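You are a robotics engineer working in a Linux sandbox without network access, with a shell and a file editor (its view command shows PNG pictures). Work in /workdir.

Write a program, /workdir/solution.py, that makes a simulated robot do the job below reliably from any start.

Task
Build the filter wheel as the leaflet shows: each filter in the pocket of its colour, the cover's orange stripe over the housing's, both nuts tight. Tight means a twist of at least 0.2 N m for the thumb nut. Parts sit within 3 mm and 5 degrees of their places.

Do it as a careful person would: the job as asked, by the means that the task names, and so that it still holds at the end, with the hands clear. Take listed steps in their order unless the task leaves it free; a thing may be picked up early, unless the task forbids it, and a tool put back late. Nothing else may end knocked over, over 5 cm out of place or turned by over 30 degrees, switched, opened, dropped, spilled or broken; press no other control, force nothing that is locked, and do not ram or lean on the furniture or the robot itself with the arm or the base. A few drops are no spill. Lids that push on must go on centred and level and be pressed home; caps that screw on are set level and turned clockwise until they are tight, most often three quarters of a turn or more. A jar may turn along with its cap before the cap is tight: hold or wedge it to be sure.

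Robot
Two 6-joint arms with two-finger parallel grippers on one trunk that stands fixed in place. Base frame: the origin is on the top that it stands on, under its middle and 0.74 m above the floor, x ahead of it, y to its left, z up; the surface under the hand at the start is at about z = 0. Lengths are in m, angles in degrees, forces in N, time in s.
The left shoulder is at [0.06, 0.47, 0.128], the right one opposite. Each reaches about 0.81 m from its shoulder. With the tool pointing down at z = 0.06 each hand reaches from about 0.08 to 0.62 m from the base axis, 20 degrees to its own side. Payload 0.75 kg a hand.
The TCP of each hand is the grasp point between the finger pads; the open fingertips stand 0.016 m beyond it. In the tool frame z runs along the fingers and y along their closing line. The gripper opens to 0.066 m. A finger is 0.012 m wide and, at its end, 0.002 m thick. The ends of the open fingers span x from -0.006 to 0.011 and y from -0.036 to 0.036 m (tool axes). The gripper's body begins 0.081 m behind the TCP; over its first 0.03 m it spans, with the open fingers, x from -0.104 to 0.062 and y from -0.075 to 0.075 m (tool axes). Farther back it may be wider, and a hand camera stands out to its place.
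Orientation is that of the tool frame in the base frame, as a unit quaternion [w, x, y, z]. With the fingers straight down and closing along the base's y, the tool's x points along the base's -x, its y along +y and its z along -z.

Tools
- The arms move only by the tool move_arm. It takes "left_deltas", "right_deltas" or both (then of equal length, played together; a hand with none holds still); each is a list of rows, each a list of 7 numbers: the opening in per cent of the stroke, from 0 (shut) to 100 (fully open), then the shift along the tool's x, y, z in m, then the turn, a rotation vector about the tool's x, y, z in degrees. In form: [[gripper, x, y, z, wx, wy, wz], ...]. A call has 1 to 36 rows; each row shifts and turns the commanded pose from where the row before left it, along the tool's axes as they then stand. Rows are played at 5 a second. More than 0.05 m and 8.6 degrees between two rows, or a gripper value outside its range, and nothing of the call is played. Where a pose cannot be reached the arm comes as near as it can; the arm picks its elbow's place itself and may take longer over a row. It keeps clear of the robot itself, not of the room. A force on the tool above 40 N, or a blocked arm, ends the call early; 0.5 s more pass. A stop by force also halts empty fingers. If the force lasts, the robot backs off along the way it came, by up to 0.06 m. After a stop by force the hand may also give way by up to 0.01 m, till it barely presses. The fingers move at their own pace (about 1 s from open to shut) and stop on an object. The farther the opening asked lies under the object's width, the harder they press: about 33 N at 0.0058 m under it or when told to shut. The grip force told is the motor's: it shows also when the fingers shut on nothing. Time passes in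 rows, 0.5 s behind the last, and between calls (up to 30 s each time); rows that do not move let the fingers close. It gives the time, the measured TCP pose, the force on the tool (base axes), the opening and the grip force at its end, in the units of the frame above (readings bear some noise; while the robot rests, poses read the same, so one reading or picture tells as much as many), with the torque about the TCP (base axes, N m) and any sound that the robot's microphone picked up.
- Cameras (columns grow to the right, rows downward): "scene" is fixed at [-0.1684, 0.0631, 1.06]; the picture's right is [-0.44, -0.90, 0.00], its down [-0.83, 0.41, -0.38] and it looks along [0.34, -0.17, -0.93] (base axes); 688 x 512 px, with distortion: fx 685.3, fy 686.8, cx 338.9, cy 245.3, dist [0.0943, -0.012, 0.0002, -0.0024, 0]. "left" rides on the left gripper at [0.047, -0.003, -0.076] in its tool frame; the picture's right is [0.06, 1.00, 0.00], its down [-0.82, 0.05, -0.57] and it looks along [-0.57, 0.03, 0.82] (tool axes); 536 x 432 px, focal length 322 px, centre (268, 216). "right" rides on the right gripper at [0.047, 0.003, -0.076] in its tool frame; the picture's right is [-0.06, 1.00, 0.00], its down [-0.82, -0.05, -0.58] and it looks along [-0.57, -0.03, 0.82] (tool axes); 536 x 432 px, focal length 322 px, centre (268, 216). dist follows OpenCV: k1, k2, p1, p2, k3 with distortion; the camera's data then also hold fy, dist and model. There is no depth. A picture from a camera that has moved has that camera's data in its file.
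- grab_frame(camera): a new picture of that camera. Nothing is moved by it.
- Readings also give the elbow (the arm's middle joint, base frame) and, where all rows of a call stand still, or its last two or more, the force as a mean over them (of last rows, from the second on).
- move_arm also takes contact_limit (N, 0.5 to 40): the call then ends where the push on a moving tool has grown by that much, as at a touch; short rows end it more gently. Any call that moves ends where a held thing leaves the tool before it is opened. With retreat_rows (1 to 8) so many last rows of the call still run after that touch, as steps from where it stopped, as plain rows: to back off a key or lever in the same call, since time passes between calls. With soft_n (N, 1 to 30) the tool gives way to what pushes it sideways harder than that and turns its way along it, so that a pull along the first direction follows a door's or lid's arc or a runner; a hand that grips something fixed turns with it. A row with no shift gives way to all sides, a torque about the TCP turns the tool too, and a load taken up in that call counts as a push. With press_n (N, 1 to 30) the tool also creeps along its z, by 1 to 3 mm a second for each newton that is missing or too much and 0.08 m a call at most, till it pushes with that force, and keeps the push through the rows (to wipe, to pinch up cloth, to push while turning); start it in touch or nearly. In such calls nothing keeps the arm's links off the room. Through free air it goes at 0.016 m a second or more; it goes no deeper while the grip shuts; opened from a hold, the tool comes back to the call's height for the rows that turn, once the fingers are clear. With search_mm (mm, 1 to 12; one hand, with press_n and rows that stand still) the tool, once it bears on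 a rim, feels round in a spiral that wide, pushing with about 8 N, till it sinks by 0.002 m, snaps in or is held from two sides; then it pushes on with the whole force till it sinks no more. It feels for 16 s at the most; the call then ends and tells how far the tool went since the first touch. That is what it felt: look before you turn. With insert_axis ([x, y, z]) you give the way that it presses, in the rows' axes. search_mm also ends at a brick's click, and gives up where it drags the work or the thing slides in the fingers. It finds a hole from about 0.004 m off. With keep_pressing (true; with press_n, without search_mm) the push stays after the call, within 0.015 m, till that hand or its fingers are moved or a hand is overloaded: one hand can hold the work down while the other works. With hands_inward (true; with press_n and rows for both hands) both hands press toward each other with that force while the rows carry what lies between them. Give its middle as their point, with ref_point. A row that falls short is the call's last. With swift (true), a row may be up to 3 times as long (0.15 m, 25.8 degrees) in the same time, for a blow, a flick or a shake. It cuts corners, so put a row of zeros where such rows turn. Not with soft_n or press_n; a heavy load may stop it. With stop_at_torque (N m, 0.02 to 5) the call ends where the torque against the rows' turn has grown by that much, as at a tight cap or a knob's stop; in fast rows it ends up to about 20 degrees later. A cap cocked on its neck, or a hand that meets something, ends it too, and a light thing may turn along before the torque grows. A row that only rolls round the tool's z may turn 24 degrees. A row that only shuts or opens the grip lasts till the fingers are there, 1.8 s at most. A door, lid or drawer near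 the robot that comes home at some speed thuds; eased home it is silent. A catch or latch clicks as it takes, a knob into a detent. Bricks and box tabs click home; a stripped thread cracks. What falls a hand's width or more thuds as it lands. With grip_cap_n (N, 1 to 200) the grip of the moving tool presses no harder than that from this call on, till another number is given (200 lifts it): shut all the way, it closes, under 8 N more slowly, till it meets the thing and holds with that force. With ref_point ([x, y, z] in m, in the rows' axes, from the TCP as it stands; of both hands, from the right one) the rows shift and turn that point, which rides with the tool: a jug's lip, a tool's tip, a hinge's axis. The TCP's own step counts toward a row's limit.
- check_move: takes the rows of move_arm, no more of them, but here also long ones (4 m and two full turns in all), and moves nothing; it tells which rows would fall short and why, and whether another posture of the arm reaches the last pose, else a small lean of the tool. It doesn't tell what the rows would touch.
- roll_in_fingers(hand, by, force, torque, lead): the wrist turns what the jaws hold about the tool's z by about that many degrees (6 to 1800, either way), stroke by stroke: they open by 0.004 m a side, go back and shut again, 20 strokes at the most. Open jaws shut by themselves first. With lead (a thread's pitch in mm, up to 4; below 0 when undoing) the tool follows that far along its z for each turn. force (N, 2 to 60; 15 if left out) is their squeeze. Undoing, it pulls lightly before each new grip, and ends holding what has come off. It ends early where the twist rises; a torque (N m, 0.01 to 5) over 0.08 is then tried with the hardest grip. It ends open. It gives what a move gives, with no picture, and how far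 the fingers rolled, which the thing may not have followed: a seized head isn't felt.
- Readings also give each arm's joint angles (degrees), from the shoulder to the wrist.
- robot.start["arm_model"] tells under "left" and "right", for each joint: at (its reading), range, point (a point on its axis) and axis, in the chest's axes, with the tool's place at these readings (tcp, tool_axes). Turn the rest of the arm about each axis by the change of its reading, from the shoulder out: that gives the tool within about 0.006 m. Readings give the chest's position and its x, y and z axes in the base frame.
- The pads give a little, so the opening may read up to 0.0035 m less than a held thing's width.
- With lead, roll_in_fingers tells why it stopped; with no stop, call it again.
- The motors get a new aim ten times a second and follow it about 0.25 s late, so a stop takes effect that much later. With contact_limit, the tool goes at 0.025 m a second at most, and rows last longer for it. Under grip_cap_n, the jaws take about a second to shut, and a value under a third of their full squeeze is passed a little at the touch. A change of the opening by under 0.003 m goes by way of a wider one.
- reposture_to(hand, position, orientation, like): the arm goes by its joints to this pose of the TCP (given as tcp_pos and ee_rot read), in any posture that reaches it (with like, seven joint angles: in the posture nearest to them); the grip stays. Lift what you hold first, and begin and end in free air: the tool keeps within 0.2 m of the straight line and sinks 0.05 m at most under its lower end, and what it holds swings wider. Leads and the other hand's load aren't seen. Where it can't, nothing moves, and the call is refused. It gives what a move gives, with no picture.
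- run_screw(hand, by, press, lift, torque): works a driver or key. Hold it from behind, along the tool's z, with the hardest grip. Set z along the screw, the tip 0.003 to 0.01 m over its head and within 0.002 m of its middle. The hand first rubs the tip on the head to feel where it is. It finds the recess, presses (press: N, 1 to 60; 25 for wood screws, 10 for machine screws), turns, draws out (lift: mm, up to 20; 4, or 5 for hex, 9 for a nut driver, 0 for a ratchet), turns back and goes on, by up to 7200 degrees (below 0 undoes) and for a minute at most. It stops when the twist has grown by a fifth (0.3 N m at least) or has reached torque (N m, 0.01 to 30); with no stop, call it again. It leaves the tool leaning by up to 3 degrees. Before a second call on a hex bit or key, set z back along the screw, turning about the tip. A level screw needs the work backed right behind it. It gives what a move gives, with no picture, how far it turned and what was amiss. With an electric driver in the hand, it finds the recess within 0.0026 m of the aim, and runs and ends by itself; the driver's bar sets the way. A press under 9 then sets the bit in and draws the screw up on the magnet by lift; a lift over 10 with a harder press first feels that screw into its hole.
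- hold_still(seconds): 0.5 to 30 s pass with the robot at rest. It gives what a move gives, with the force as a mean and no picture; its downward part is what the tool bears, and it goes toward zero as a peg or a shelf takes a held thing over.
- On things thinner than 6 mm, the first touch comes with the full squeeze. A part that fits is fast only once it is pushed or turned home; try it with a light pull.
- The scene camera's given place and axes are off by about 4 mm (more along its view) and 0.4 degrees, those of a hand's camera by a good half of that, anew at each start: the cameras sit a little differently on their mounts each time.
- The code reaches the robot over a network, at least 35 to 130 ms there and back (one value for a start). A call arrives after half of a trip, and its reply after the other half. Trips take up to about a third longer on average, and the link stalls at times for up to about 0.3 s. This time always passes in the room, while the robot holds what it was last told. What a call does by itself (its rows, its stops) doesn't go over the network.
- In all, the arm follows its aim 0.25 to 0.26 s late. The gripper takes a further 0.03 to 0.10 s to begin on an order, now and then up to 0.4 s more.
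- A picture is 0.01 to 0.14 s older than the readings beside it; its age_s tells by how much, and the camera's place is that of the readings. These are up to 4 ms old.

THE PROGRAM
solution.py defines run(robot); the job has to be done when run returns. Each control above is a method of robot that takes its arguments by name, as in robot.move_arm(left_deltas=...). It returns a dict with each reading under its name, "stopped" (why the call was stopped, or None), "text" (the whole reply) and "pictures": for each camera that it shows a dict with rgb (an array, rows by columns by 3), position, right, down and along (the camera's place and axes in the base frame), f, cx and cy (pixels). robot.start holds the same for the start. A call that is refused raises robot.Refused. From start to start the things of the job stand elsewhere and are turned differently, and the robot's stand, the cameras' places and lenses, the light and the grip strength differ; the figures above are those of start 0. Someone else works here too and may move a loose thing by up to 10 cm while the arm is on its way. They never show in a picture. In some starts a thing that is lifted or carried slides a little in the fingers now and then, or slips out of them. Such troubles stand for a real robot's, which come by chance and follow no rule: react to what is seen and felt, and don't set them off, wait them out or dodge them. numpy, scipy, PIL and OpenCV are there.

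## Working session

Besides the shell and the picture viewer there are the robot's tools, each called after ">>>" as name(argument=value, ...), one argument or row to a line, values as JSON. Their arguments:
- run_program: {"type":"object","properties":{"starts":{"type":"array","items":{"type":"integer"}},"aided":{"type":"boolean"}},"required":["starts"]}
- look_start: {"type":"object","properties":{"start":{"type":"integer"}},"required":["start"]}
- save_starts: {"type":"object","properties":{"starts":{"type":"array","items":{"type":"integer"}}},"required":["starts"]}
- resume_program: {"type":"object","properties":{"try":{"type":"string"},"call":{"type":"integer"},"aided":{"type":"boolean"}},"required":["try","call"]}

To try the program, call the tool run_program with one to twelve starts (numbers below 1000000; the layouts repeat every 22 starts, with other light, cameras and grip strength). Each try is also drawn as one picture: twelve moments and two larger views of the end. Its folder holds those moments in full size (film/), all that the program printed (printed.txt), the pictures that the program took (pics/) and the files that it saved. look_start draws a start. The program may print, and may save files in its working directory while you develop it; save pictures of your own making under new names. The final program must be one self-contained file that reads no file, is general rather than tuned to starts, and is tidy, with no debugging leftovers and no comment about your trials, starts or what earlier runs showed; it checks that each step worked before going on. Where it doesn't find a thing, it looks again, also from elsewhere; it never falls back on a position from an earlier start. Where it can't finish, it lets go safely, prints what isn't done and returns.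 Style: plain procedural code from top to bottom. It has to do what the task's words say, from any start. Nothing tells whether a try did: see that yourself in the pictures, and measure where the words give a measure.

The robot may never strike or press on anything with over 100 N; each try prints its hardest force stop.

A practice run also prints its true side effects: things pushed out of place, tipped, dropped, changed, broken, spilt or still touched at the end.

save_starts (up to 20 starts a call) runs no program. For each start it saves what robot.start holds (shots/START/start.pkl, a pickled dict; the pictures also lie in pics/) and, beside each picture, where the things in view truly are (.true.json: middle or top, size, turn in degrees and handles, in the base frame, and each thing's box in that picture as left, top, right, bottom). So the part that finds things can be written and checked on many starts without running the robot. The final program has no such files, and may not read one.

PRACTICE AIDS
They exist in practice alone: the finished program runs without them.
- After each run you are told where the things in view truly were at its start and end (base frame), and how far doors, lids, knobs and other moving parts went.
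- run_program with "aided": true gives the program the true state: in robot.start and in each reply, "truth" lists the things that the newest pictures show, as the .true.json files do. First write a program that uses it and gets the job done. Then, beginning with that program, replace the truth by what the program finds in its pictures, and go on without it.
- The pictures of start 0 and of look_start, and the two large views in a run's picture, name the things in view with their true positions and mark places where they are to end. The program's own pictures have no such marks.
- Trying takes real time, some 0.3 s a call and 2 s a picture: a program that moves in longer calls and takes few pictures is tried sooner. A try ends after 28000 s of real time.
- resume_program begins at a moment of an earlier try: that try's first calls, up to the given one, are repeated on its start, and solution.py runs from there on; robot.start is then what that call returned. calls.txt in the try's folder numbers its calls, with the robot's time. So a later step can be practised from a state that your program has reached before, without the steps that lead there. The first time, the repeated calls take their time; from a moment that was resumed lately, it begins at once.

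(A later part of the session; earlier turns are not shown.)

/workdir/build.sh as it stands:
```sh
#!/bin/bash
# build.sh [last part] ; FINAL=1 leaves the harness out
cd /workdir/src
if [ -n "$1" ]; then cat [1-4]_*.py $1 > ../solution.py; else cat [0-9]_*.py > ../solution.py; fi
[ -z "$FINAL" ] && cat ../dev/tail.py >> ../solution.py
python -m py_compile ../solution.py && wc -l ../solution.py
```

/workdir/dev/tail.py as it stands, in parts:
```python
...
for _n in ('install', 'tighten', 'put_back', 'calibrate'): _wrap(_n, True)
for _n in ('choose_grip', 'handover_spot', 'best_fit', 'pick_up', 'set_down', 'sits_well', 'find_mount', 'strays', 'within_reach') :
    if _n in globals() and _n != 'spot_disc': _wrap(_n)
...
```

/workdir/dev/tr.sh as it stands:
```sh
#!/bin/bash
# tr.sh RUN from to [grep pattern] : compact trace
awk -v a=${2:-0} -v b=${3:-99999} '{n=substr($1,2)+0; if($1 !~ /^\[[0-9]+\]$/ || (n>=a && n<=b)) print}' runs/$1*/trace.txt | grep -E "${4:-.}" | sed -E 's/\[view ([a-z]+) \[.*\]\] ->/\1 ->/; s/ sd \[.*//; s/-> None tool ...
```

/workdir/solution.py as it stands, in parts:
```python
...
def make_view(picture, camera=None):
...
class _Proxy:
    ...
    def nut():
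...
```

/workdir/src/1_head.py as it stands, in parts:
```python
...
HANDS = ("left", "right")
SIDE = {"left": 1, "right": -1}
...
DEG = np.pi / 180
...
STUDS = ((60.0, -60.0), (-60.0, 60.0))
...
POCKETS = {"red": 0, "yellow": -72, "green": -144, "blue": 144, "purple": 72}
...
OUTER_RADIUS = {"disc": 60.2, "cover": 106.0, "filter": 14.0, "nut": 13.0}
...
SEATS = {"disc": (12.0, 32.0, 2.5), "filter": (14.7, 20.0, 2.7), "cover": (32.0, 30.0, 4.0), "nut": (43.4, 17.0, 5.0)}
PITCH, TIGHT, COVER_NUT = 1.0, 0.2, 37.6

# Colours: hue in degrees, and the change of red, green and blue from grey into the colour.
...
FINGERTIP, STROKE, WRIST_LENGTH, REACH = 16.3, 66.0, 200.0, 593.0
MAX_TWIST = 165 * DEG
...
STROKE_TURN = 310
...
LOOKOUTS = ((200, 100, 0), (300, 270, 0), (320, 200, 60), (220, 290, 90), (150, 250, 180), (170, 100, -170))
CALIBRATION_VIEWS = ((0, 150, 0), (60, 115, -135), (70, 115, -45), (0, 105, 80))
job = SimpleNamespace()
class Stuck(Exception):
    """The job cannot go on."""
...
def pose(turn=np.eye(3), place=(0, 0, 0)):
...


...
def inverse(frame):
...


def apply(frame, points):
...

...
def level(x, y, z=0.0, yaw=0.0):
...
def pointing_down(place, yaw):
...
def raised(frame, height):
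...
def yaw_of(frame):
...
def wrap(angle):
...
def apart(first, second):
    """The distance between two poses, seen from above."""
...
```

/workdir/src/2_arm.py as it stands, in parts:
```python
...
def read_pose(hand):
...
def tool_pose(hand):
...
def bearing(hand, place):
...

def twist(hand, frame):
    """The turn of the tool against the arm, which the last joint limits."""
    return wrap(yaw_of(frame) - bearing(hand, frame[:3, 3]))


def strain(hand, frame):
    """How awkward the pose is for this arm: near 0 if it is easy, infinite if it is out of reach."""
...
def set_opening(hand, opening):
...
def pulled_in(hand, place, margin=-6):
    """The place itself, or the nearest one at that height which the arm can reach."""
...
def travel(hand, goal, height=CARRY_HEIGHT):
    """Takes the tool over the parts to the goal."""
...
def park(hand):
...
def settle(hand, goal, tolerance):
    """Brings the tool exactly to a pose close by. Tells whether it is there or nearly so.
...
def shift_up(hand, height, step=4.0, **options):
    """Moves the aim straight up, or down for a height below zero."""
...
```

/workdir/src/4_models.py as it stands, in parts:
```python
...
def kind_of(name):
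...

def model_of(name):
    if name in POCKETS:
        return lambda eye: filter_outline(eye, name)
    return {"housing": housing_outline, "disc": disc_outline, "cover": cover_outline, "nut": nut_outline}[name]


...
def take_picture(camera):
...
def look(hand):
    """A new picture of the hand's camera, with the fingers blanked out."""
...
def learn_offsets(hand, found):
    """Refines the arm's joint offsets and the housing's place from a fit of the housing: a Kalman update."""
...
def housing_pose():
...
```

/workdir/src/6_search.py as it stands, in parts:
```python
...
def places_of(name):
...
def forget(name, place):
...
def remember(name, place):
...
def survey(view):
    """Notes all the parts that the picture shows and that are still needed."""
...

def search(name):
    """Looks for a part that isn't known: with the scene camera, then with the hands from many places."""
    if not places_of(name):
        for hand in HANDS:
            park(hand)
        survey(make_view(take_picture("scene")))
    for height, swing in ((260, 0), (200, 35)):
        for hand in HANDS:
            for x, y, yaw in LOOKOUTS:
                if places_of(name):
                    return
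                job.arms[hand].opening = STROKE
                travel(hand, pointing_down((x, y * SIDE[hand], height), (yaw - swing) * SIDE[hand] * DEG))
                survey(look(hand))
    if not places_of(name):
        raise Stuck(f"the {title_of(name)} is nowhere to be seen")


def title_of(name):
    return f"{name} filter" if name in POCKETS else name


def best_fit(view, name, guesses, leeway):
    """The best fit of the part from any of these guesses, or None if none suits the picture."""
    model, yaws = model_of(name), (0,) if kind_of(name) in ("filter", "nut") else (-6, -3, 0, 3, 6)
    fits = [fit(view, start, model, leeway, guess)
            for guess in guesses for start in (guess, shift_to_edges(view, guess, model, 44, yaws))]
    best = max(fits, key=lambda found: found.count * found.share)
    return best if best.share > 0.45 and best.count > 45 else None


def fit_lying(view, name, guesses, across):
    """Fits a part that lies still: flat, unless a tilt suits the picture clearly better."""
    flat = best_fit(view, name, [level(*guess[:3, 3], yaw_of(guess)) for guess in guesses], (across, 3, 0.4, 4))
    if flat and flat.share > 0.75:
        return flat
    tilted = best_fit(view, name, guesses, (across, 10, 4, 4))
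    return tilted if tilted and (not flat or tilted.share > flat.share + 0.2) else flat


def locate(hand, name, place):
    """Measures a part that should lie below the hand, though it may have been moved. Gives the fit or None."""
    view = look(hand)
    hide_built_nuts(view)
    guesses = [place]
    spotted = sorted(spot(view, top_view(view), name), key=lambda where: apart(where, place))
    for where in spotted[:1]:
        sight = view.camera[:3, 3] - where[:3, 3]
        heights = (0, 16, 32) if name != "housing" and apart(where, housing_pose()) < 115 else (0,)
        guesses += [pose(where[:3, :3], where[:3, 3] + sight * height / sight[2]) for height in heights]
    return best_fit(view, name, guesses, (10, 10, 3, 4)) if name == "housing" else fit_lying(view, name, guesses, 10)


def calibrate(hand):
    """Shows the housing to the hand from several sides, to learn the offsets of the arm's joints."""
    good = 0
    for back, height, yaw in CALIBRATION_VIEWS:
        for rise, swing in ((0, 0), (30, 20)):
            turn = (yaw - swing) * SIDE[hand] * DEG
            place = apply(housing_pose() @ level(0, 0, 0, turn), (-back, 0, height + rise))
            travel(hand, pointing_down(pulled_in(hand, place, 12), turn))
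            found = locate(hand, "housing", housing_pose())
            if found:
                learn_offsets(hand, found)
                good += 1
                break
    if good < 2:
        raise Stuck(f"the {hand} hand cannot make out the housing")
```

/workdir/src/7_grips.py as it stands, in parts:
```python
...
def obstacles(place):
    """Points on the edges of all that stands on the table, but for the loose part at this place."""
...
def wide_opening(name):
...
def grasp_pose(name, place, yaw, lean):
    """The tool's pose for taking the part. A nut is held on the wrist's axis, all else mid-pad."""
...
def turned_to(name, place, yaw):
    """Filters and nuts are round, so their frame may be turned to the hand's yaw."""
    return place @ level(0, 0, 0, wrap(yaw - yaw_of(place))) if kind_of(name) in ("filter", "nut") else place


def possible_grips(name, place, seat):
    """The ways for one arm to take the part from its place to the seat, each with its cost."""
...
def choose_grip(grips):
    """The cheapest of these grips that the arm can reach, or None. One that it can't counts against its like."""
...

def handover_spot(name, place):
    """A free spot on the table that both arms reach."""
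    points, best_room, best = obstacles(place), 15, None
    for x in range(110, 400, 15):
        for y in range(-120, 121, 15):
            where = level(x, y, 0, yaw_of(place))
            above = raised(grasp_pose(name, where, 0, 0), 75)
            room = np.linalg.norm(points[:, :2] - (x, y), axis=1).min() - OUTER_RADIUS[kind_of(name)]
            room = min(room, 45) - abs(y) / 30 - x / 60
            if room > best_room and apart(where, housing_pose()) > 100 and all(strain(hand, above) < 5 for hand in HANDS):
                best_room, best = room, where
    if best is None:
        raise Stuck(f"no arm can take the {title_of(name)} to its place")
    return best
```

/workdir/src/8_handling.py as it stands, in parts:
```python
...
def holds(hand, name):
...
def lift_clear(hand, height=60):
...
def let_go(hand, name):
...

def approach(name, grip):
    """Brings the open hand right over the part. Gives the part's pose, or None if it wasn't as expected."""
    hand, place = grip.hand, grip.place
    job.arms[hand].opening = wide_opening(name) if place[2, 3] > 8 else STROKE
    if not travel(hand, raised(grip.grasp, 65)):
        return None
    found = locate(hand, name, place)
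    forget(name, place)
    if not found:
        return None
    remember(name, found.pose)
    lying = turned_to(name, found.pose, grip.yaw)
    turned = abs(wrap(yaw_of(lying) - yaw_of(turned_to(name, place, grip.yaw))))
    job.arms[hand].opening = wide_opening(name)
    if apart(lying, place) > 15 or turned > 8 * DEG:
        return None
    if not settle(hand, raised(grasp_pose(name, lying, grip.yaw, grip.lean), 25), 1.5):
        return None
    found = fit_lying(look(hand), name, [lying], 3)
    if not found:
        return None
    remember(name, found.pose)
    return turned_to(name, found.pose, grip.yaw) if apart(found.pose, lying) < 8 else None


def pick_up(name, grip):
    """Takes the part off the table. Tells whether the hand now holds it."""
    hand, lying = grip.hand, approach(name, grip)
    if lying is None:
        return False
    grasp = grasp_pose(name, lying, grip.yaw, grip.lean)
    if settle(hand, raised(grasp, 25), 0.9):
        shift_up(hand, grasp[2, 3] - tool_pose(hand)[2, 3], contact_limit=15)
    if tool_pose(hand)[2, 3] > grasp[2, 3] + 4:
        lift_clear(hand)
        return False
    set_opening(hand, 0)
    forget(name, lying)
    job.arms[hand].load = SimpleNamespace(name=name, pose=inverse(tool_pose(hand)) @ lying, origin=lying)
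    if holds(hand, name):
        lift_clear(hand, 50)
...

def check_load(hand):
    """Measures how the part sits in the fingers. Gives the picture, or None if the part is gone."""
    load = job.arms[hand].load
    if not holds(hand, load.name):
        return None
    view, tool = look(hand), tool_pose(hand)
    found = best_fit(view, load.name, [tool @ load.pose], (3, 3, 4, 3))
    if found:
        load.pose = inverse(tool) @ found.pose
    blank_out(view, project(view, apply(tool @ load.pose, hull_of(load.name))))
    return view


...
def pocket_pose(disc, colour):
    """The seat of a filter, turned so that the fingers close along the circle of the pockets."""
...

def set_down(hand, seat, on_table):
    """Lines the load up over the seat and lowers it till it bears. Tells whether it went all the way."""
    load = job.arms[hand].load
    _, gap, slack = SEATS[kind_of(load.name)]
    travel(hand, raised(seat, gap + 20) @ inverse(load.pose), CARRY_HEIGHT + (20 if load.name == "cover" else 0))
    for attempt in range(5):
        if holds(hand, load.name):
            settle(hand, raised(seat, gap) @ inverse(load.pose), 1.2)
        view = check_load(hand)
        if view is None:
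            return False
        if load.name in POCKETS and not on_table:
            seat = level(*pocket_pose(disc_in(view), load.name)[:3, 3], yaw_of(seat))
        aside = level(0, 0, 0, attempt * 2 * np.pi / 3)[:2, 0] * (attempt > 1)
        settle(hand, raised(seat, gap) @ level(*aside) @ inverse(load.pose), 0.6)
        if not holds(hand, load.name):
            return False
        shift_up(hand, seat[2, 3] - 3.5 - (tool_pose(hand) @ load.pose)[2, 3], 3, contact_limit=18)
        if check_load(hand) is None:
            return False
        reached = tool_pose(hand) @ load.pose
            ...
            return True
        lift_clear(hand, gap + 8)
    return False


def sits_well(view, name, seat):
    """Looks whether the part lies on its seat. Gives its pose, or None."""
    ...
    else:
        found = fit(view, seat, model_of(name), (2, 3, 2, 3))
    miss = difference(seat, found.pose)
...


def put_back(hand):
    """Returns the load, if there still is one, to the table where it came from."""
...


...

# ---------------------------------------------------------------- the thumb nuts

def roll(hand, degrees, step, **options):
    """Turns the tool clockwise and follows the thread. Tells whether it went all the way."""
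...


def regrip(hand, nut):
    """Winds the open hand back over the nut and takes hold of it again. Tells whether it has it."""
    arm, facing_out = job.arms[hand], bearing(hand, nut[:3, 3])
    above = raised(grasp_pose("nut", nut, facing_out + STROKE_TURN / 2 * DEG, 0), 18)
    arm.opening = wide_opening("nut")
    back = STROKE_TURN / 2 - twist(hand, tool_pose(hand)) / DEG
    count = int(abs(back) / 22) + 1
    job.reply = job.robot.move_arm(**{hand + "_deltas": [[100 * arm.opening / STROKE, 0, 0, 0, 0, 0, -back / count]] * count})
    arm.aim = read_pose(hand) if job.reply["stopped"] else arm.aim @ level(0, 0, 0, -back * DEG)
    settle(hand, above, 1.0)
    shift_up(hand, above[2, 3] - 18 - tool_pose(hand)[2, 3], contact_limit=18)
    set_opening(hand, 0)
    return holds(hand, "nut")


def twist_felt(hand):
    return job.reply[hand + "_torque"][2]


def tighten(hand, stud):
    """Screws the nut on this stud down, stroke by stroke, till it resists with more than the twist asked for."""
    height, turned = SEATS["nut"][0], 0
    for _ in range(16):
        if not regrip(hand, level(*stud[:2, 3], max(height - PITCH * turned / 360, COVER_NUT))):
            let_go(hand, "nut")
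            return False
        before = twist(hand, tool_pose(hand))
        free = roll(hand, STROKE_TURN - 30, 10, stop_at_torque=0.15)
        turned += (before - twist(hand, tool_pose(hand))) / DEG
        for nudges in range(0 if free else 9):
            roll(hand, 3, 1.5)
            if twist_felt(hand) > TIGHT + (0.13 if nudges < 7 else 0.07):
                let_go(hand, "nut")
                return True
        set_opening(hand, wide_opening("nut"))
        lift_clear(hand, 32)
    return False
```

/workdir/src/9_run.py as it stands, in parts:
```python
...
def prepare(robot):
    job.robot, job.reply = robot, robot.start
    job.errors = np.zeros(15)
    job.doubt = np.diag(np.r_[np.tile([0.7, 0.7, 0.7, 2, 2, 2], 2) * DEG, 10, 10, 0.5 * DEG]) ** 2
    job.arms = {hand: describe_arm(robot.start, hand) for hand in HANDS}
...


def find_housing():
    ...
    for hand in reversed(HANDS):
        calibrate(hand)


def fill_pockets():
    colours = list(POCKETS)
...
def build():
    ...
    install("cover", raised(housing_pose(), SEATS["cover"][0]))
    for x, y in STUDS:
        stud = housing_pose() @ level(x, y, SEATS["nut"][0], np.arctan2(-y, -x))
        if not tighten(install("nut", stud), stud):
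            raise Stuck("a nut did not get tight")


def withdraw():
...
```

```bash
cd /workdir && python - <<'E'
def sub(path, old, new):
    s=open(path).read(); assert s.count(old)==1,(path,old,s.count(old)); open(path,'w').write(s.replace(old,new))
def between(path, a, b, new):
    s=open(path).read(); i=s.index(a); j=s.index(b,i) if b else len(s); open(path,'w').write(s[:i]+new+s[j:])

sub('src/4_models.py','''def model_of(name):''','''def is_round(name):
    """Filters and nuts are small and look the same from all sides."""
    return kind_of(name) in ("filter", "nut")


def model_of(name):''')

between('src/6_search.py','def search(name):','def title_of(','''def scene_view():
    view = make_view(take_picture("scene"))
    view.camera = job.scene_shift @ view.camera
    return view


def search(name):
    """Looks for a part that isn't known: with the scene camera, then with the hands from many places."""
    if len(places_of(name)) < job.wanted.count(name):
        for hand in HANDS:
            park(hand)
        survey(scene_view())
    for height, swing in ((260, 0), (200, 35)):
        for hand in HANDS:
            for x, y, yaw in LOOKOUTS:
                if places_of(name):
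                    return
                job.arms[hand].opening = STROKE
                travel(hand, pointing_down((x, y * SIDE[hand], height), (yaw - swing) * SIDE[hand] * DEG))
                survey(look(hand))
    if not places_of(name):
        raise Stuck(f"the {title_of(name)} is nowhere to be seen")


''')
sub('src/6_search.py','''(0,) if kind_of(name) in ("filter", "nut") else''','''(0,) if is_round(name) else''')
between('src/6_search.py','def fit_lying(','def locate(','''def fit_part(view, name, guesses, leeway):
    """Like best_fit, but a small part shows its tilt poorly: it keeps that of the guess unless it plainly can't."""
    steady = best_fit(view, name, guesses, (leeway, 3, 0.4, 4)) if is_round(name) else None
    if steady and steady.share > 0.75:
        return steady
    tilted = best_fit(view, name, guesses, (leeway, leeway, 3.5, 4))
    return tilted if tilted and (not steady or tilted.share > steady.share + 0.2) else steady


''')
sub('src/6_search.py','''    return best_fit(view, name, guesses, (10, 10, 3, 4)) if name == "housing" else fit_lying(view, name, guesses, 10)
''','''    return fit_part(view, name, guesses, 10)
''')
between('src/6_search.py','def calibrate(',None,'''def view_housing(hand, back, height, yaw):
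    """Takes the open hand to where it looks at the housing from that side."""
    turn = yaw * SIDE[hand] * DEG
    place = apply(housing_pose() @ level(0, 0, 0, turn), (-back, 0, height))
    job.arms[hand].opening = STROKE
    travel(hand, pointing_down(pulled_in(hand, place, 12), turn))


def calibrate(hand):
    """Shows the housing to the hand from several sides, to learn the offsets of the arm's joints."""
    good = 0
    for back, height, yaw in CALIBRATION_VIEWS:
        for rise, swing in ((0, 0), (30, 20)):
            view_housing(hand, back, height + rise, yaw - swing)
            found = locate(hand, "housing", housing_pose())
            if found:
                learn_offsets(hand, found)
                good += 1
                break
    if good < 2:
        raise Stuck(f"the {hand} hand cannot make out the housing")


''')

sub('src/7_grips.py','''    """Filters and nuts are round, so their frame may be turned to the hand's yaw."""
    return place @ level(0, 0, 0, wrap(yaw - yaw_of(place))) if kind_of(name) in ("filter", "nut") else place''',
'''    """The frame of a round part may be turned to the hand's yaw."""
    return place @ level(0, 0, 0, wrap(yaw - yaw_of(place))) if is_round(name) else place''')
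between('src/7_grips.py','def handover_spot(',None,'''def free_spot(name, place):
    """The best free spot on the table that both arms reach."""
    points, best_room, best = obstacles(place), -np.inf, None
    for x in range(110, 400, 15):
        for y in range(-120, 121, 15):
            where = level(x, y, 0, yaw_of(place))
            above = raised(grasp_pose(name, where, 0, 0), 75)
            room = np.linalg.norm(points[:, :2] - (x, y), axis=1).min() - OUTER_RADIUS[kind_of(name)]
            room = min(room, 45) - abs(y) / 30 - x / 60 - min(100, max(strain(hand, above) for hand in HANDS) ** 2)
            if room > best_room and apart(where, housing_pose()) > 100:
                best_room, best = room, where
    return best if best_room > 5 else None


def plan_move(name, seat, handover_cost):
    """The best grip for taking a part of this name to the seat, or else to where the other arm can fetch it."""
    places = [place for place in places_of(name) if apart(place, seat) < 30] or places_of(name)
    grips = [grip for place in places for grip in possible_grips(name, place, seat)]
    for place in places if all(grip.cost > handover_cost for grip in grips) else ():
        spot = free_spot(name, place)
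        for grip in possible_grips(name, place, spot) if spot is not None else ():
            grip.cost += handover_cost
            grips.append(grip)
    return choose_grip(grips)


''')

P='src/8_handling.py'
between(P,'def approach(','def check_load(','''def approach(name, grip):
    """Brings the open hand right over the part. Gives the part's pose, or None if the grip doesn't suit it."""
    hand, place = grip.hand, grip.place
    job.arms[hand].opening = wide_opening(name) if place[2, 3] > 8 else STROKE
    job.failed_yaws.append(grip.yaw)
    if not travel(hand, raised(grip.grasp, 65)):
        return None
    found = locate(hand, name, place)
    forget(name, place)
    if not found:
        return None
    remember(name, found.pose)
    lying = turned_to(name, found.pose, grip.yaw)
    job.arms[hand].opening = wide_opening(name)
    if apart(lying, place) > 15 or abs(wrap(yaw_of(lying) - yaw_of(turned_to(name, place, grip.yaw)))) > 8 * DEG:
        job.failed_yaws = []
        return None
    if not settle(hand, raised(grasp_pose(name, lying, grip.yaw, grip.lean), 25), 1.5):
        return None
    found = fit_part(look(hand), name, [lying], 3)
    if not found:
        return None
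    remember(name, found.pose)
    return turned_to(name, found.pose, grip.yaw) if apart(found.pose, lying) < 8 else None


def pick_up(name, grip):
    """Takes the part off the table. Tells whether the hand now holds it."""
    hand, lying = grip.hand, approach(name, grip)
    if lying is None:
        return False
    grasp = grasp_pose(name, lying, grip.yaw, grip.lean)
    if settle(hand, raised(grasp, 25), 0.9):
        shift_up(hand, grasp[2, 3] - tool_pose(hand)[2, 3], contact_limit=15)
    if tool_pose(hand)[2, 3] > grasp[2, 3] + 4:
        lift_clear(hand)
        return False
    set_opening(hand, 0)
    forget(name, lying)
    job.arms[hand].load = SimpleNamespace(name=name, pose=inverse(tool_pose(hand)) @ lying, origin=lying)
    if holds(hand, name):
        lift_clear(hand, 50)
    if not holds(hand, name):
        let_go(hand, name)
        remember(name, lying)
    return job.arms[hand].load is not None


''')
sub(P,'''best_fit(view, load.name, [tool @ load.pose], (3, 3, 4, 3))''','''fit_part(view, load.name, [tool @ load.pose], 3)''')
sub(P,'''def set_down(hand, seat, on_table):
    """Lines the load up over the seat and lowers it till it bears. Tells whether it went all the way."""
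    load = job.arms[hand].load
''','''def set_down(hand, seat):
    """Lines the load up over the seat and lowers it till it bears. Tells whether it went all the way."""
    load, on_table = job.arms[hand].load, seat[2, 3] == 0
''')
sub(P,'''(2, 3, 2, 3))''','''(2, 3, 0.4 if name == "nut" else 2, 3))''')
between(P,'def put_back(','# ---------------------------------------------------------------- the thumb nuts','''def confirm(hand, name, seat):
    """Makes sure of a part that was just let go, from other sides too if need be. Gives its pose, or None."""
    reached, last = sits_well(look(hand), name, seat), tool_pose(hand)
    for swing in (50, -50):
        if reached is None:
            travel(hand, pointing_down(pulled_in(hand, last[:3, 3], 12), yaw_of(last) + swing * DEG))
            reached = sits_well(look(hand), name, seat)
    return reached


def put_back(hand):
    """Returns the load, if there still is one, to the table."""
    load = job.arms[hand].load
    if holds(hand, load.name):
        spot = free_spot(load.name, load.origin) if load.origin[2, 3] > 8 else None
        spot = level(*load.origin[:2, 3], 0, yaw_of(load.origin)) if spot is None else spot
        if set_down(hand, spot):
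            remember(load.name, spot)
    let_go(hand, load.name)


def install(name, seat):
    """Fetches the part and puts it on the seat, starting over where a step fails."""
    job.failed_yaws, handover_cost = [], 20
    for _ in range(16):
        search(name)
        grip = plan_move(name, seat, handover_cost)
        if grip is None:
            forget(name, places_of(name)[0])
        if grip is None or not pick_up(name, grip):
            continue
        if not set_down(grip.hand, grip.seat):
            put_back(grip.hand)
            continue
        let_go(grip.hand, name)
        reached = confirm(grip.hand, name, grip.seat) if grip.seat[2, 3] > 0 else None
        if reached is not None:
            job.built.append((name, reached))
            job.wanted.remove(name)
            return
        remember(name, grip.seat)
        job.failed_yaws, handover_cost = [], 500
    raise Stuck(f"the {title_of(name)} would not go into its place")


def strays():
    """Looks over the disc from several sides. Gives the colours of the filters that aren't in their pockets."""
    colours, hand = list(POCKETS), nearest_hand(housing_pose())
    for yaw in (-90, -30, -150, 30):
        if colours:
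            view_housing(hand, 30, 100, yaw)
            view, disc = look(hand), job.built[0][1]
            colours = [colour for colour in colours if sits_well(view, colour, pocket_pose(disc, colour)) is None]
    return colours


''')
between(P,'def regrip(',None,'''def regrip(hand, nut):
    """Winds the open hand back over the nut and takes hold of it again. Tells whether it has it."""
    arm, facing_out = job.arms[hand], bearing(hand, nut[:3, 3])
    grasp = grasp_pose("nut", nut, facing_out + STROKE_TURN / 2 * DEG, 0)
    back = STROKE_TURN / 2 - twist(hand, tool_pose(hand)) / DEG
    roll(hand, -back, 22, 0)
    if settle(hand, raised(grasp, 18), 1.0):
        shift_up(hand, grasp[2, 3] - tool_pose(hand)[2, 3], contact_limit=18)
    if tool_pose(hand)[2, 3] < grasp[2, 3] + 7:
        set_opening(hand, 0)
    return holds(hand, "nut")


def tighten(stud):
    """Screws the nut on this stud down, stroke by stroke, till it resists with more than the twist asked for.

    The fingers slip on a nut that is nearly tight and only bite now and then, so they go on turning
    till the twist, less the friction of the wrist, has been well above the mark several times.
    """
    hand, turned, twists = nearest_hand(stud), 0, [0] * 3
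    job.arms[hand].opening = wide_opening("nut")
    travel(hand, raised(grasp_pose("nut", stud, bearing(hand, stud[:3, 3]) + 120 * DEG, 0), 30))
    for _ in range(18):
        if regrip(hand, level(*stud[:2, 3], max(SEATS["nut"][0] - PITCH * turned / 360, COVER_NUT))):
            before = twist(hand, tool_pose(hand))
            free = roll(hand, STROKE_TURN - 30, 10, PITCH, stop_at_torque=0.15)
            turned += (before - twist(hand, tool_pose(hand))) / DEG
            while not free and twist(hand, tool_pose(hand)) > 8 * DEG - MAX_TWIST and holds(hand, "nut"):
                free = not roll(hand, 3, 1.5, 0) or len(twists) % 25 == 0
                twists = sorted(twists + [job.reply[hand + "_torque"][2] - WRIST_FRICTION], reverse=True)
                if twists[1] > 1.4 * TIGHT or len(twists) > 50 and twists[4] > 1.15 * TIGHT:
                    let_go(hand, "nut")
                    return True
        set_opening(hand, wide_opening("nut"))
        lift_clear(hand, 32)
    return False


''')
between(P,'def roll(','def regrip(','''def roll(hand, degrees, step, pitch, **options):
    """Turns the tool clockwise and follows a thread of that pitch. Tells whether it went all the way."""
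    arm, count = job.arms[hand], int(abs(degrees) / step) + 1
    row = [100 * arm.opening / STROKE, 0, 0, pitch * degrees / count / 360 / 1000, 0, 0, degrees / count]
    job.reply = job.robot.move_arm(**{hand + "_deltas": [row] * count}, **options)
    arm.aim = read_pose(hand) if job.reply["stopped"] else arm.aim @ level(0, 0, pitch * degrees / 360, degrees * DEG)
    return not job.reply["stopped"]


''')
sub('src/1_head.py','PITCH, TIGHT, COVER_NUT = 1.0, 0.2, 37.6','PITCH, TIGHT, COVER_NUT = 1.0, 0.2, 37.6\nWRIST_FRICTION = 0.04')
sub('src/2_arm.py','''def twist(hand, frame):''','''def nearest_hand(frame):
    return min(HANDS, key=lambda hand: np.linalg.norm(frame[:3, 3] - job.arms[hand].shoulder))


def twist(hand, frame):''')
P='src/9_run.py'
sub(P,'''    job.errors = np.zeros(15)
''','''    job.errors, job.scene_shift = np.zeros(15), np.eye(4)
''')
sub(P,'''        calibrate(hand)
''','''        calibrate(hand)
    job.scene_shift = pose(place=housing_pose()[:3, 3] - place[:3, 3])
    job.loose = [(name, job.scene_shift @ where) for name, where in job.loose]
''')
sub(P,'''        if not tighten(install("nut", stud), stud):''','''        install("nut", stud)
        if not tighten(stud):''')
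s=open('dev/tail.py').read()
s=s.replace("'handover_spot', ","'free_spot', 'confirm', ").replace("'best_fit', 'pick_up'","'fit_part', 'pick_up'")
open('dev/tail.py','w').write(s)
E
./build.sh; grep -n "handover_spot\|fit_lying\|twist_felt" solution.py; tail -c 300 src/6_search.py src/7_grips.py src/8_handling.py | cat -A | grep -n '^\$$' | head -20; python -m pyflakes solution.py 2>&1 | head
```

```text
1450 ../solution.py
10:$
11:$
12:$
20:$
21:$
22:$
31:$
32:$
python3.13: No module named pyflakes
```

```bash
cd /workdir && python - <<'E'
def sub(path, old, new):
    s=open(path).read(); assert s.count(old)==1,(path,old,s.count(old)); open(path,'w').write(s.replace(old,new))
def between(path, a, b, new):
    s=open(path).read(); i=s.index(a); j=s.index(b,i) if b else len(s); open(path,'w').write(s[:i]+new+s[j:])
P='src/8_handling.py'
between(P,'def tighten(',None,'''def count_above(twists, share):
    return sum(each > share * TIGHT for each in twists)


def wrench(hand):
    """Turns on in small steps, as the fingers slip on the nut and only bite now and then. Gives the twists felt."""
    twists = []
    while len(twists) < 24 and count_above(twists, 1.4) < 2 and twist(hand, tool_pose(hand)) > 8 * DEG - MAX_TWIST:
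        roll(hand, 3, 1.5, 0)
        twists.append(job.reply[hand + "_torque"][2] - WRIST_FRICTION)
    return twists


def tighten(stud):
    """Screws the nut on this stud down, stroke by stroke. Tells whether it is down on the cover and tight."""
    hand, height, twists = nearest_hand(stud), SEATS["nut"][0], []
    job.arms[hand].opening = wide_opening("nut")
    travel(hand, raised(grasp_pose("nut", stud, bearing(hand, stud[:3, 3]) + 120 * DEG, 0), 30))
    for _ in range(18):
        if regrip(hand, level(*stud[:2, 3], max(height, COVER_NUT))):
            before = twist(hand, tool_pose(hand))
            if not roll(hand, STROKE_TURN - 30, 10, PITCH, stop_at_torque=0.15):
                twists += wrench(hand)
            height -= PITCH * (before - twist(hand, tool_pose(hand))) / (2 * np.pi)
        set_opening(hand, wide_opening("nut"))
        lift_clear(hand, 32)
        if count_above(twists, 1.4) >= 2 or len(twists) > 40 and count_above(twists, 1.15) >= 5:
            return height < COVER_NUT + 1.5
    return False


''')
P='src/9_run.py'
sub(P,'''    for x, y in STUDS:
        stud = housing_pose() @ level(x, y, SEATS["nut"][0], np.arctan2(-y, -x))
        install("nut", stud)
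        if not tighten(stud):
            raise Stuck("a nut did not get tight")
''','''    tight = []
    for x, y in STUDS:
        stud = housing_pose() @ level(x, y, SEATS["nut"][0], np.arctan2(-y, -x))
        install("nut", stud)
        tight.append(tighten(stud))
    if not all(tight):
        raise Stuck("a nut is not tight on the cover")
''')
E
./build.sh
```

```text
1458 ../solution.py
```

>>> run_program(
  starts=[1109,1110,1111,1112,1113,1114,1115,1116,1117,1118],
  aided=true,
)

```text
start 1109: the program ran to its end; ended at 844 s after 414 calls; force stops 0; side effects: none; picture: runs/023_start1109/film.png
truly, at the start (base frame, m): filter disc middle [0.334, 0.16, 0.012], turned -162.0 degrees; red filter middle [0.188, -0.427, 0.009], turned -179.0 degrees; yellow filter middle [0.134, -0.363, 0.009], turned 51.0 degrees; green filter middle [0.195, 0.214, 0.009], turned -163.0 degrees; blue filter middle [0.064, -0.186, 0.009], turned -83.0 degrees; purple filter middle [0.224, 0.28, 0.009], turned 24.0 degrees; clear cover middle [0.323, -0.226, 0.011], turned -29.0 degrees; thumb nut middle [0.334, 0.321, 0.008], turned -26.0 degrees; thumb nut middle [0.278, 0.287, 0.008], turned -177.0 degrees; leaflet middle [0.613, -0.043, 0.133], turned -83.0 degrees
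truly, at the end (base frame, m): filter disc middle [0.275, -0.03, 0.023], turned -85.0 degrees; red filter middle [0.317, -0.026, 0.023], turned 166.0 degrees; yellow filter middle [0.291, -0.068, 0.023], turned 94.0 degrees; green filter middle [0.244, -0.057, 0.023], turned 118.0 degrees; blue filter middle [0.239, -0.008, 0.023], turned -22.0 degrees; purple filter middle [0.285, 0.011, 0.023], turned 151.0 degrees; clear cover middle [0.274, -0.03, 0.043], turned -90.0 degrees; thumb nut middle [0.215, 0.03, 0.045], turned -55.0 degrees; thumb nut middle [0.335, -0.09, 0.045], turned -104.0 degrees
The filter wheel is built.
calls 414 clock 844.4 cpu 38.2

start 1110: the program ran to its end; ended at 753 s after 364 calls; force stops 0; side effects: none; picture: runs/023_start1110/film.png
truly, at the start (base frame, m): filter disc middle [0.363, 0.11, 0.012], turned -155.0 degrees; red filter middle [0.381, -0.057, 0.009], turned -102.0 degrees; yellow filter middle [0.174, -0.169, 0.009], turned 12.0 degrees; green filter middle [0.25, 0.339, 0.009], turned 107.0 degrees; blue filter middle [0.105, -0.29, 0.009], turned -155.0 degrees; purple filter middle [0.21, 0.23, 0.009], turned -26.0 degrees; clear cover middle [0.339, -0.367, 0.011], turned -41.0 degrees; thumb nut middle [0.225, 0.117, 0.008], turned 154.0 degrees; thumb nut middle [0.132, 0.009, 0.008], turned 153.0 degrees
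truly, at the end (base frame, m): filter disc middle [0.275, -0.03, 0.023], turned -93.0 degrees; red filter middle [0.317, -0.033, 0.023], turned 74.0 degrees; yellow filter middle [0.286, -0.07, 0.023], turned -133.0 degrees; green filter middle [0.24, -0.053, 0.023], turned -1.0 degrees; blue filter middle [0.243, -0.004, 0.023], turned -84.0 degrees; purple filter middle [0.29, 0.009, 0.023], turned 104.0 degrees; clear cover middle [0.274, -0.029, 0.043], turned -90.0 degrees; thumb nut middle [0.215, 0.03, 0.045], turned 151.0 degrees; thumb nut middle [0.335, -0.09, 0.045], turned -172.0 degrees
The filter wheel is built.
calls 364 clock 752.8 cpu 31.8

start 1111: the program ran to its end; ended at 767 s after 359 calls; force stops 0; side effects: none; picture: runs/023_start1111/film.png
truly, at the start (base frame, m): filter disc middle [0.339, 0.166, 0.012], turned -142.0 degrees; red filter middle [0.036, -0.254, 0.009], turned 27.0 degrees; yellow filter middle [0.127, -0.28, 0.009], turned 19.0 degrees; blue filter middle [0.031, -0.197, 0.009], turned -18.0 degrees; purple filter middle [0.202, 0.271, 0.009], turned -106.0 degrees; clear cover middle [0.306, -0.317, 0.011], turned 54.0 degrees; thumb nut middle [0.064, 0.172, 0.008], turned 87.0 degrees; thumb nut middle [0.096, 0.252, 0.008], turned -103.0 degrees; leaflet middle [0.555, -0.056, 0.133], turned -94.0 degrees
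truly, at the end (base frame, m): filter disc middle [0.225, 0.02, 0.023], turned -86.0 degrees; red filter middle [0.267, 0.023, 0.023], turned -69.0 degrees; yellow filter middle [0.241, -0.018, 0.023], turned -120.0 degrees; green filter middle [0.193, -0.007, 0.023], turned -49.0 degrees; blue filter middle [0.19, 0.042, 0.023], turned 30.0 degrees; purple filter middle [0.235, 0.061, 0.023], turned 21.0 degrees; clear cover middle [0.224, 0.021, 0.043], turned -90.0 degrees; thumb nut middle [0.165, 0.08, 0.045], turned 115.0 degrees; thumb nut middle [0.285, -0.04, 0.045], turned 136.0 degrees
The filter wheel is built.
calls 359 clock 767.4 cpu 31.9

start 1112: the program ran to its end; ended at 1011 s after 516 calls; force stops 0; side effects: none; picture: runs/023_start1112/film.png
truly, at the start (base frame, m): filter disc middle [0.331, 0.17, 0.012], turned -76.0 degrees; red filter middle [0.149, -0.154, 0.009], turned 7.0 degrees; yellow filter middle [0.15, -0.332, 0.009], turned -167.0 degrees; green filter middle [0.402, 0.293, 0.009], turned -15.0 degrees; blue filter middle [0.097, -0.102, 0.009], turned -172.0 degrees; purple filter middle [0.179, 0.21, 0.009], turned 67.0 degrees; clear cover middle [0.318, -0.199, 0.011], turned -171.0 degrees; thumb nut middle [0.076, 0.26, 0.008], turned -14.0 degrees; thumb nut middle [0.162, 0.298, 0.008], turned 34.0 degrees; leaflet middle [0.569, -0.058, 0.133], turned -105.0 degrees
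truly, at the end (base frame, m): filter disc middle [0.225, 0.02, 0.023], turned -86.0 degrees; red filter middle [0.267, 0.023, 0.023], turned 21.0 degrees; yellow filter middle [0.241, -0.018, 0.023], turned 65.0 degrees; green filter middle [0.193, -0.007, 0.023], turned -125.0 degrees; blue filter middle [0.19, 0.043, 0.023], turned -103.0 degrees; purple filter middle [0.235, 0.061, 0.023], turned -151.0 degrees; clear cover middle [0.225, 0.021, 0.043], turned -90.0 degrees; thumb nut middle [0.165, 0.08, 0.045], turned 15.0 degrees; thumb nut middle [0.285, -0.04, 0.045], turned -112.0 degrees
The filter wheel is built.
calls 516 clock 1011.2 cpu 38.8

start 1113: the program ran to its end; ended at 829 s after 399 calls; force stops 0; side effects: none; picture: runs/023_start1113/film.png
truly, at the start (base frame, m): filter disc middle [0.289, 0.195, 0.012], turned 55.0 degrees; red filter middle [0.285, -0.335, 0.009], turned -85.0 degrees; yellow filter middle [0.111, -0.204, 0.009], turned 58.0 degrees; green filter middle [0.398, 0.33, 0.009], turned -126.0 degrees; blue filter middle [0.094, -0.107, 0.009], turned 121.0 degrees; purple filter middle [0.245, -0.213, 0.009], turned 146.0 degrees; clear cover middle [0.368, -0.176, 0.011], turned -1.0 degrees; thumb nut middle [0.08, 0.181, 0.008], turned 25.0 degrees; thumb nut middle [0.162, 0.255, 0.008], turned -160.0 degrees; leaflet middle [0.579, 0.006, 0.133], turned -95.0 degrees
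truly, at the end (base frame, m): filter disc middle [0.225, 0.02, 0.023], turned -92.0 degrees; red filter middle [0.267, 0.019, 0.023], turned -117.0 degrees; yellow filter middle [0.237, -0.02, 0.023], turned -92.0 degrees; green filter middle [0.19, -0.004, 0.023], turned 106.0 degrees; blue filter middle [0.192, 0.046, 0.023], turned -175.0 degrees; purple filter middle [0.239, 0.059, 0.023], turned 166.0 degrees; clear cover middle [0.224, 0.02, 0.043], turned -90.0 degrees; thumb nut middle [0.165, 0.08, 0.045], turned 57.0 degrees; thumb nut middle [0.285, -0.04, 0.045], turned 55.0 degrees
The filter wheel is built.
calls 399 clock 829.2 cpu 31.5

start 1114: the program ran to its end; ended at 364 s after 973 calls; force stops 0; side effects: none; picture: runs/023_start1114/film.png
truly, at the start (base frame, m): filter disc middle [0.224, 0.22, 0.012], turned -173.0 degrees; red filter middle [0.219, -0.368, 0.009], turned -112.0 degrees; yellow filter middle [0.103, -0.34, 0.009], turned 154.0 degrees; green filter middle [0.073, 0.216, 0.009], turned 73.0 degrees; blue filter middle [0.198, -0.298, 0.009], turned -23.0 degrees; purple filter middle [0.375, 0.247, 0.009], turned -160.0 degrees; clear cover middle [0.336, -0.229, 0.011], turned 6.0 degrees; thumb nut middle [0.113, 0.071, 0.008], turned -17.0 degrees; thumb nut middle [0.046, 0.147, 0.008], turned 42.0 degrees; leaflet middle [0.567, 0.115, 0.133], turned -100.0 degrees
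truly, at the end (base frame, m): filter disc middle [0.225, 0.02, 0.023], turned -89.0 degrees; red filter middle [0.267, 0.021, 0.023], turned -141.0 degrees; yellow filter middle [0.059, -0.402, 0.009], turned 152.0 degrees; green filter middle [0.073, 0.216, 0.009], turned 73.0 degrees; blue filter middle [0.198, -0.298, 0.009], turned -23.0 degrees; purple filter middle [0.375, 0.247, 0.009], turned -160.0 degrees; clear cover middle [0.336, -0.229, 0.011], turned 6.0 degrees; thumb nut middle [0.113, 0.071, 0.008], turned -17.0 degrees; thumb nut middle [0.046, 0.147, 0.008], turned 42.0 degrees; leaflet middle [0.567, 0.115, 0.133], turned -100.0 degrees
Not finished: the yellow filter would not go into its place. Not yet in place: yellow, green, blue, purple, cover, nut, nut.
calls 973 clock 364.3 cpu 94.0

start 1115: the program ran to its end; ended at 980 s after 472 calls; force stops 0; side effects: none; picture: runs/023_start1115/film.png
truly, at the start (base frame, m): filter disc middle [0.34, 0.188, 0.012], turned 112.0 degrees; red filter middle [0.107, -0.27, 0.009], turned -3.0 degrees; yellow filter middle [0.226, -0.147, 0.009], turned -90.0 degrees; green filter middle [0.178, 0.181, 0.009], turned -97.0 degrees; blue filter middle [0.172, -0.295, 0.009], turned 154.0 degrees; purple filter middle [0.123, 0.262, 0.009], turned 9.0 degrees; clear cover middle [0.374, -0.26, 0.011], turned 165.0 degrees; thumb nut middle [0.105, -0.009, 0.008], turned 130.0 degrees; thumb nut middle [0.109, 0.068, 0.008], turned -154.0 degrees; leaflet middle [0.619, 0.061, 0.133], turned -88.0 degrees
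truly, at the end (base frame, m): filter disc middle [0.275, -0.03, 0.023], turned -92.0 degrees; red filter middle [0.316, -0.031, 0.023], turned -83.0 degrees; yellow filter middle [0.286, -0.07, 0.023], turned 126.0 degrees; green filter middle [0.24, -0.053, 0.023], turned -174.0 degrees; blue filter middle [0.242, -0.004, 0.023], turned -125.0 degrees; purple filter middle [0.289, 0.009, 0.023], turned 147.0 degrees; clear cover middle [0.275, -0.029, 0.043], turned -90.0 degrees; thumb nut middle [0.215, 0.03, 0.045], turned 77.0 degrees; thumb nut middle [0.335, -0.09, 0.045], turned -142.0 degrees
The filter wheel is built.
calls 472 clock 979.7 cpu 35.7

start 1116: the program ran to its end; ended at 909 s after 448 calls; force stops 0; side effects: none; picture: runs/023_start1116/film.png
truly, at the start (base frame, m): filter disc middle [0.104, 0.236, 0.012], turned -118.0 degrees; red filter middle [0.295, -0.198, 0.009], turned -103.0 degrees; yellow filter middle [0.176, -0.244, 0.009], turned -170.0 degrees; green filter middle [0.388, 0.144, 0.009], turned 41.0 degrees; blue filter middle [0.214, -0.147, 0.009], turned -103.0 degrees; purple filter middle [0.36, 0.375, 0.009], turned -11.0 degrees; clear cover middle [0.368, -0.371, 0.011], turned 136.0 degrees; thumb nut middle [0.274, 0.274, 0.008], turned 40.0 degrees; thumb nut middle [0.204, 0.404, 0.008], turned 108.0 degrees; leaflet middle [0.604, -0.013, 0.133], turned -108.0 degrees
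truly, at the end (base frame, m): filter disc middle [0.275, -0.03, 0.023], turned -89.0 degrees; red filter middle [0.317, -0.029, 0.023], turned -152.0 degrees; yellow filter middle [0.289, -0.069, 0.023], turned 58.0 degrees; green filter middle [0.242, -0.055, 0.023], turned -53.0 degrees; blue filter middle [0.241, -0.006, 0.023], turned -22.0 degrees; purple filter middle [0.287, 0.01, 0.023], turned 83.0 degrees; clear cover middle [0.275, -0.03, 0.043], turned -89.0 degrees; thumb nut middle [0.335, -0.09, 0.045], turned 109.0 degrees; thumb nut middle [0.215, 0.03, 0.045], turned 72.0 degrees; ramp block middle [0.226, 0.835, 0.029], turned -90.0 degrees
The filter wheel is built.
calls 448 clock 908.5 cpu 35.8

start 1117: the program ran to its end; ended at 989 s after 494 calls; force stops 0; side effects: none; picture: runs/023_start1117/film.png
truly, at the start (base frame, m): filter disc middle [0.26, 0.221, 0.012], turned -114.0 degrees; red filter middle [0.076, -0.167, 0.009], turned 17.0 degrees; yellow filter middle [0.267, -0.378, 0.009], turned 79.0 degrees; blue filter middle [0.179, -0.366, 0.009], turned 151.0 degrees; purple filter middle [-0.003, 0.2, 0.009], turned 171.0 degrees; clear cover middle [0.219, -0.18, 0.011], turned -27.0 degrees; thumb nut middle [0.343, 0.405, 0.008], turned -180.0 degrees; thumb nut middle [0.069, 0.185, 0.008], turned 141.0 degrees; leaflet middle [0.564, -0.061, 0.133], turned -72.0 degrees
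truly, at the end (base frame, m): filter disc middle [0.225, 0.02, 0.023], turned -90.0 degrees; red filter middle [0.267, 0.02, 0.023], turned -75.0 degrees; yellow filter middle [0.238, -0.02, 0.023], turned -13.0 degrees; green filter middle [0.191, -0.004, 0.023], turned -137.0 degrees; blue filter middle [0.191, 0.045, 0.023], turned -105.0 degrees; purple filter middle [0.238, 0.06, 0.023], turned -17.0 degrees; clear cover middle [0.225, 0.021, 0.043], turned -90.0 degrees; thumb nut middle [0.165, 0.08, 0.045], turned -150.0 degrees; thumb nut middle [0.285, -0.04, 0.045], turned 23.0 degrees
The filter wheel is built.
calls 494 clock 988.8 cpu 37.6

start 1118: the program ran to its end; ended at 785 s after 374 calls; force stops 0; side effects: none; picture: runs/023_start1118/film.png
truly, at the start (base frame, m): filter disc middle [0.312, 0.162, 0.012], turned 30.0 degrees; red filter middle [0.251, -0.37, 0.009], turned -131.0 degrees; yellow filter middle [0.33, -0.125, 0.009], turned -19.0 degrees; green filter middle [0.161, 0.226, 0.009], turned -155.0 degrees; blue filter middle [0.083, -0.058, 0.009], turned -19.0 degrees; purple filter middle [0.159, 0.137, 0.009], turned 83.0 degrees; clear cover middle [0.384, -0.318, 0.011], turned 13.0 degrees; thumb nut middle [0.303, 0.3, 0.008], turned 77.0 degrees; thumb nut middle [0.028, 0.121, 0.008], turned 59.0 degrees; leaflet middle [0.587, 0.016, 0.133], turned -90.0 degrees
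truly, at the end (base frame, m): filter disc middle [0.275, -0.03, 0.023], turned -93.0 degrees; red filter middle [0.317, -0.033, 0.023], turned -165.0 degrees; yellow filter middle [0.286, -0.071, 0.023], turned 175.0 degrees; green filter middle [0.24, -0.053, 0.023], turned 127.0 degrees; blue filter middle [0.243, -0.004, 0.023], turned 151.0 degrees; purple filter middle [0.29, 0.009, 0.023], turned -137.0 degrees; clear cover middle [0.274, -0.03, 0.043], turned -90.0 degrees; thumb nut middle [0.215, 0.03, 0.045], turned 54.0 degrees; thumb nut middle [0.335, -0.09, 0.045], turned 31.0 degrees
The filter wheel is built.
calls 374 clock 785.3 cpu 32.4
```

```bash
cd /workdir; W=210 dev/tr.sh 023_start1114 66 1000 | grep -v 'within_reach.*False' | head -40; echo; dev/tr.sh 023_start1109 40 200 'disc_in' | sed -E 's/ share.* yaw=/ /; s/ tilt.*//; s/fit disc_in//' | tr '\n' ';'
```

```text
[68] settle right True calls 3 goal [269.79 23.64 58.79] miss [ 0.25 1.15 -1.47] [-0.25 -0.04 -0.23]
[69] fit_part [view red [<267.4 23.9 35.9 y3.6 t0.5>] 3] -> fit<267.1 24.7 36.3 y3.6 t0.2> n=101 s=0.94 
[69] check_load [right] -> view tool<269.5 24.8 60.3 y3.0 t0.7> op=26.7 F=[0.1, 1.4, 4.1] Tz=0.0 held=[ 2.31 -0.22 24. ] part<267.1 24.7 36.3 y3.6 t0.2>
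[69] fit disc_in n=137 share=0.96 at [225.2 19.7 12.12] yaw=3.3 tilt=0.2 moved [-0.57 -0.55 0.32] [-0.43 -0.14 -0.01]
[70] settle right True calls 1 goal [269.5 22.3 58.87] miss [-0.01 0.28 0.32] [-0.04 -0.06 0.16]
[71] shift_up [right -23.18 3] -> True tool<269.2 22.3 37.8 y2.7 t0.6> op=26.7 F=[0.1, 2.8, 5.4] Tz=0.0 held=[ 2.31 -0.22 24. ] part<266.8 22.2 13.8 y3.2 t0.1>
[72] fit_part [view red [<266.8 22.2 13.8 y3.2 t0.1>] 3] -> fit<267.0 22.2 13.8 y3.2 t0.3> n=101 s=0.94 
[72] check_load [right] -> view tool<269.2 22.3 37.8 y2.7 t0.6> op=26.7 F=[0.1, 2.8, 5.4] Tz=0.0 held=[ 2.15 -0.2 24.08] part<267.0 22.2 13.8 y3.2 t0.3>
[72] set_down [right <267.7 22.7 14.5 y3.3 t0.2>] -> True 
[73] set_opening [right 42.20] tool<269.0 21.9 36.1 y2.6 t0.6> op=42.6 F=[0.6, 2.8, 3.9] Tz=-0.06 held=[ 2.15 -0.2 24.08] part<266.8 21.8 12.0 y3.2 t0.4>
[74] shift_up [right 60 10] -> True tool<268.0 19.3 76.3 y3.0 t1.7> op=42.6 F=[1.2, 2.4, -5.1] Tz=0.02
[75] fit disc_in n=151 share=0.93 at [225.06 19.69 11.75] yaw=0.6 tilt=0.3 moved [-0.14 0. -0.37] [-0.08 -0.08 -2.73]
[75] fit sits_well n=91 share=0.91 at [266.46 20.11 14.43] yaw=3.3 tilt=0.1 moved [-0.59 0. -0.15] [-0.01 0.11 0. ]
[75] sits_well [view red <267.7 22.7 14.5 y3.3 t0.2>] -> <266.5 20.1 14.4 y3.3 t0.1> 
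[75] confirm [right red <267.7 22.7 14.5 y3.3 t0.2>] -> <266.5 20.1 14.4 y3.3 t0.1> 
[75] install [red <267.7 22.7 14.5 y3.3 t0.2>] -> None 
[75] ## install [yellow <238.4 -20.1 14.7 y-71.4 t0.3>] t=156.6
[76] within_reach [right <104.7 -336.5 24.3 y70.0 t0.0>] -> True 
[77] within_reach [right <239.2 -22.4 39.0 y-71.4 t0.3>] -> True 
[77] choose_grip [[198 items]] -> grip(right cost=0.7 yaw=70 lean=0 from=<103.8 -338.9 0.0 y-0.0 t0.0> seat=<238.4 -20.1 14.7 y-71.4 t0.3>) 
[79] fit_part [view yellow [<103.8 -338.9 0.0 y-0.0 t0.0> <98.5 -339.7 0.0 y-0.0 t0.0>] 10] -> fit<98.2 -340.2 -2.2 y-0.0 t0.2> n=130 s=0.90 
[81] settle right True calls 2 goal [ 99.1 -337.83 47.14] miss [ 0.11 -0.49 0.45] [ 0.11 -0.03 0.02]
[82] fit_part [view yellow [<98.2 -340.2 -2.2 y70.0 t0.2>] 3] -> None 
[82] pick_up [yellow grip(right cost=0.7 yaw=70 lean=0 from=<103.8 -338.9 0.0 y-0.0 t0.0> seat=<238.4 -20.1 14.7 y-71.4 t0.3>)] -> False 
[86] within_reach [right <98.7 -337.7 22.1 y80.0 t0.0>] -> True 
[87] within_reach [right <239.2 -22.4 39.0 y-71.4 t0.2>] -> True 
[87] choose_grip [[198 items]] -> grip(right cost=19.8 yaw=80 lean=0 from=<98.2 -340.2 -2.2 y-0.0 t0.2> seat=<238.4 -20.1 14.7 y-71.4 t0.3>) 
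[89] fit_part [view yellow [<98.2 -340.2 -2.2 y-0.0 t0.2>] 10] -> None 
[89] pick_up [yellow grip(right cost=19.8 yaw=80 lean=0 from=<98.2 -340.2 -2.2 y-0.0 t0.2> seat=<238.4 -20.1 14.7 y-71.4 t0.3>)] -> False 
[92] survey [view] -> None [[yellow <61.0 -399.7 0.0 y-0.0 t0.0>] [green <74.7 214.3 0.0 y-0.0 t0.0>] [blue <198.9 -296.5 0.0 y-0.0 t0.0>] [purple <375.5 244.5 0.0 y-0.0 t0.0>] [cover <335.9 -228.4 0.0 y95.6 t0
[92] free_spot [yellow <61.0 -399.7 0.0 y-0.0 t0.0>] -> <365.0 0.0 0.0 y-0.0 t0.0> 
[152] choose_grip [[396 items]] -> None 
[155] survey [view] -> None [[yellow <60.9 -400.0 0.0 y-0.0 t0.0>] [green <74.6 214.2 0.0 y-0.0 t0.0>] [blue <198.9 -296.5 0.0 y-0.0 t0.0>] [purple <375.6 244.6 0.0 y-0.0 t0.0>] [cover <335.9 -228.4 0.0 y95.6 t
[155] free_spot [yellow <60.9 -400.0 0.0 y-0.0 t0.0>] -> <365.0 0.0 0.0 y-0.0 t0.0> 
[215] choose_grip [[396 items]] -> None 
[218] survey [view] -> None [[yellow <61.0 -399.8 0.0 y-0.0 t0.0>] [green <74.6 214.2 0.0 y-0.0 t0.0>] [blue <198.9 -296.5 0.0 y-0.0 t0.0>] [purple <375.5 244.6 0.0 y-0.0 t0.0>] [cover <335.9 -228.4 0.0 y95.6 t
[218] free_spot [yellow <61.0 -399.8 0.0 y-0.0 t0.0>] -> <365.0 0.0 0.0 y-0.0 t0.0> 
[278] choose_grip [[396 items]] -> None 
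[281] survey [view] -> None [[yellow <60.9 -400.0 0.0 y-0.0 t0.0>] [green <74.6 214.2 0.0 y-0.0 t0.0>] [blue <198.9 -296.5 0.0 y-0.0 t0.0>] [purple <375.5 244.6 0.0 y-0.0 t0.0>] [cover <335.9 -228.4 0.0 y95.6 t
[281] free_spot [yellow <60.9 -400.0 0.0 y-0.0 t0.0>] -> <365.0 0.0 0.0 y-0.0 t0.0> 

[84]  n=145 -1.2;[90]  n=189 -1.2;[108]  n=108 -1.1;[115]  n=94 -0.9;[130]  n=146 -0.9;[136]  n=162 0.3;[153]  n=124 0.5;[162]  n=146 -0.3;[179]  n=131 -0.2;[185]  n=64 3.4;[188]  n=216 4.5;[188]  n=213 4.5;[188]  n=217 4.5;[188]  n=218 4.5;[188]  n=219 4.5;
```

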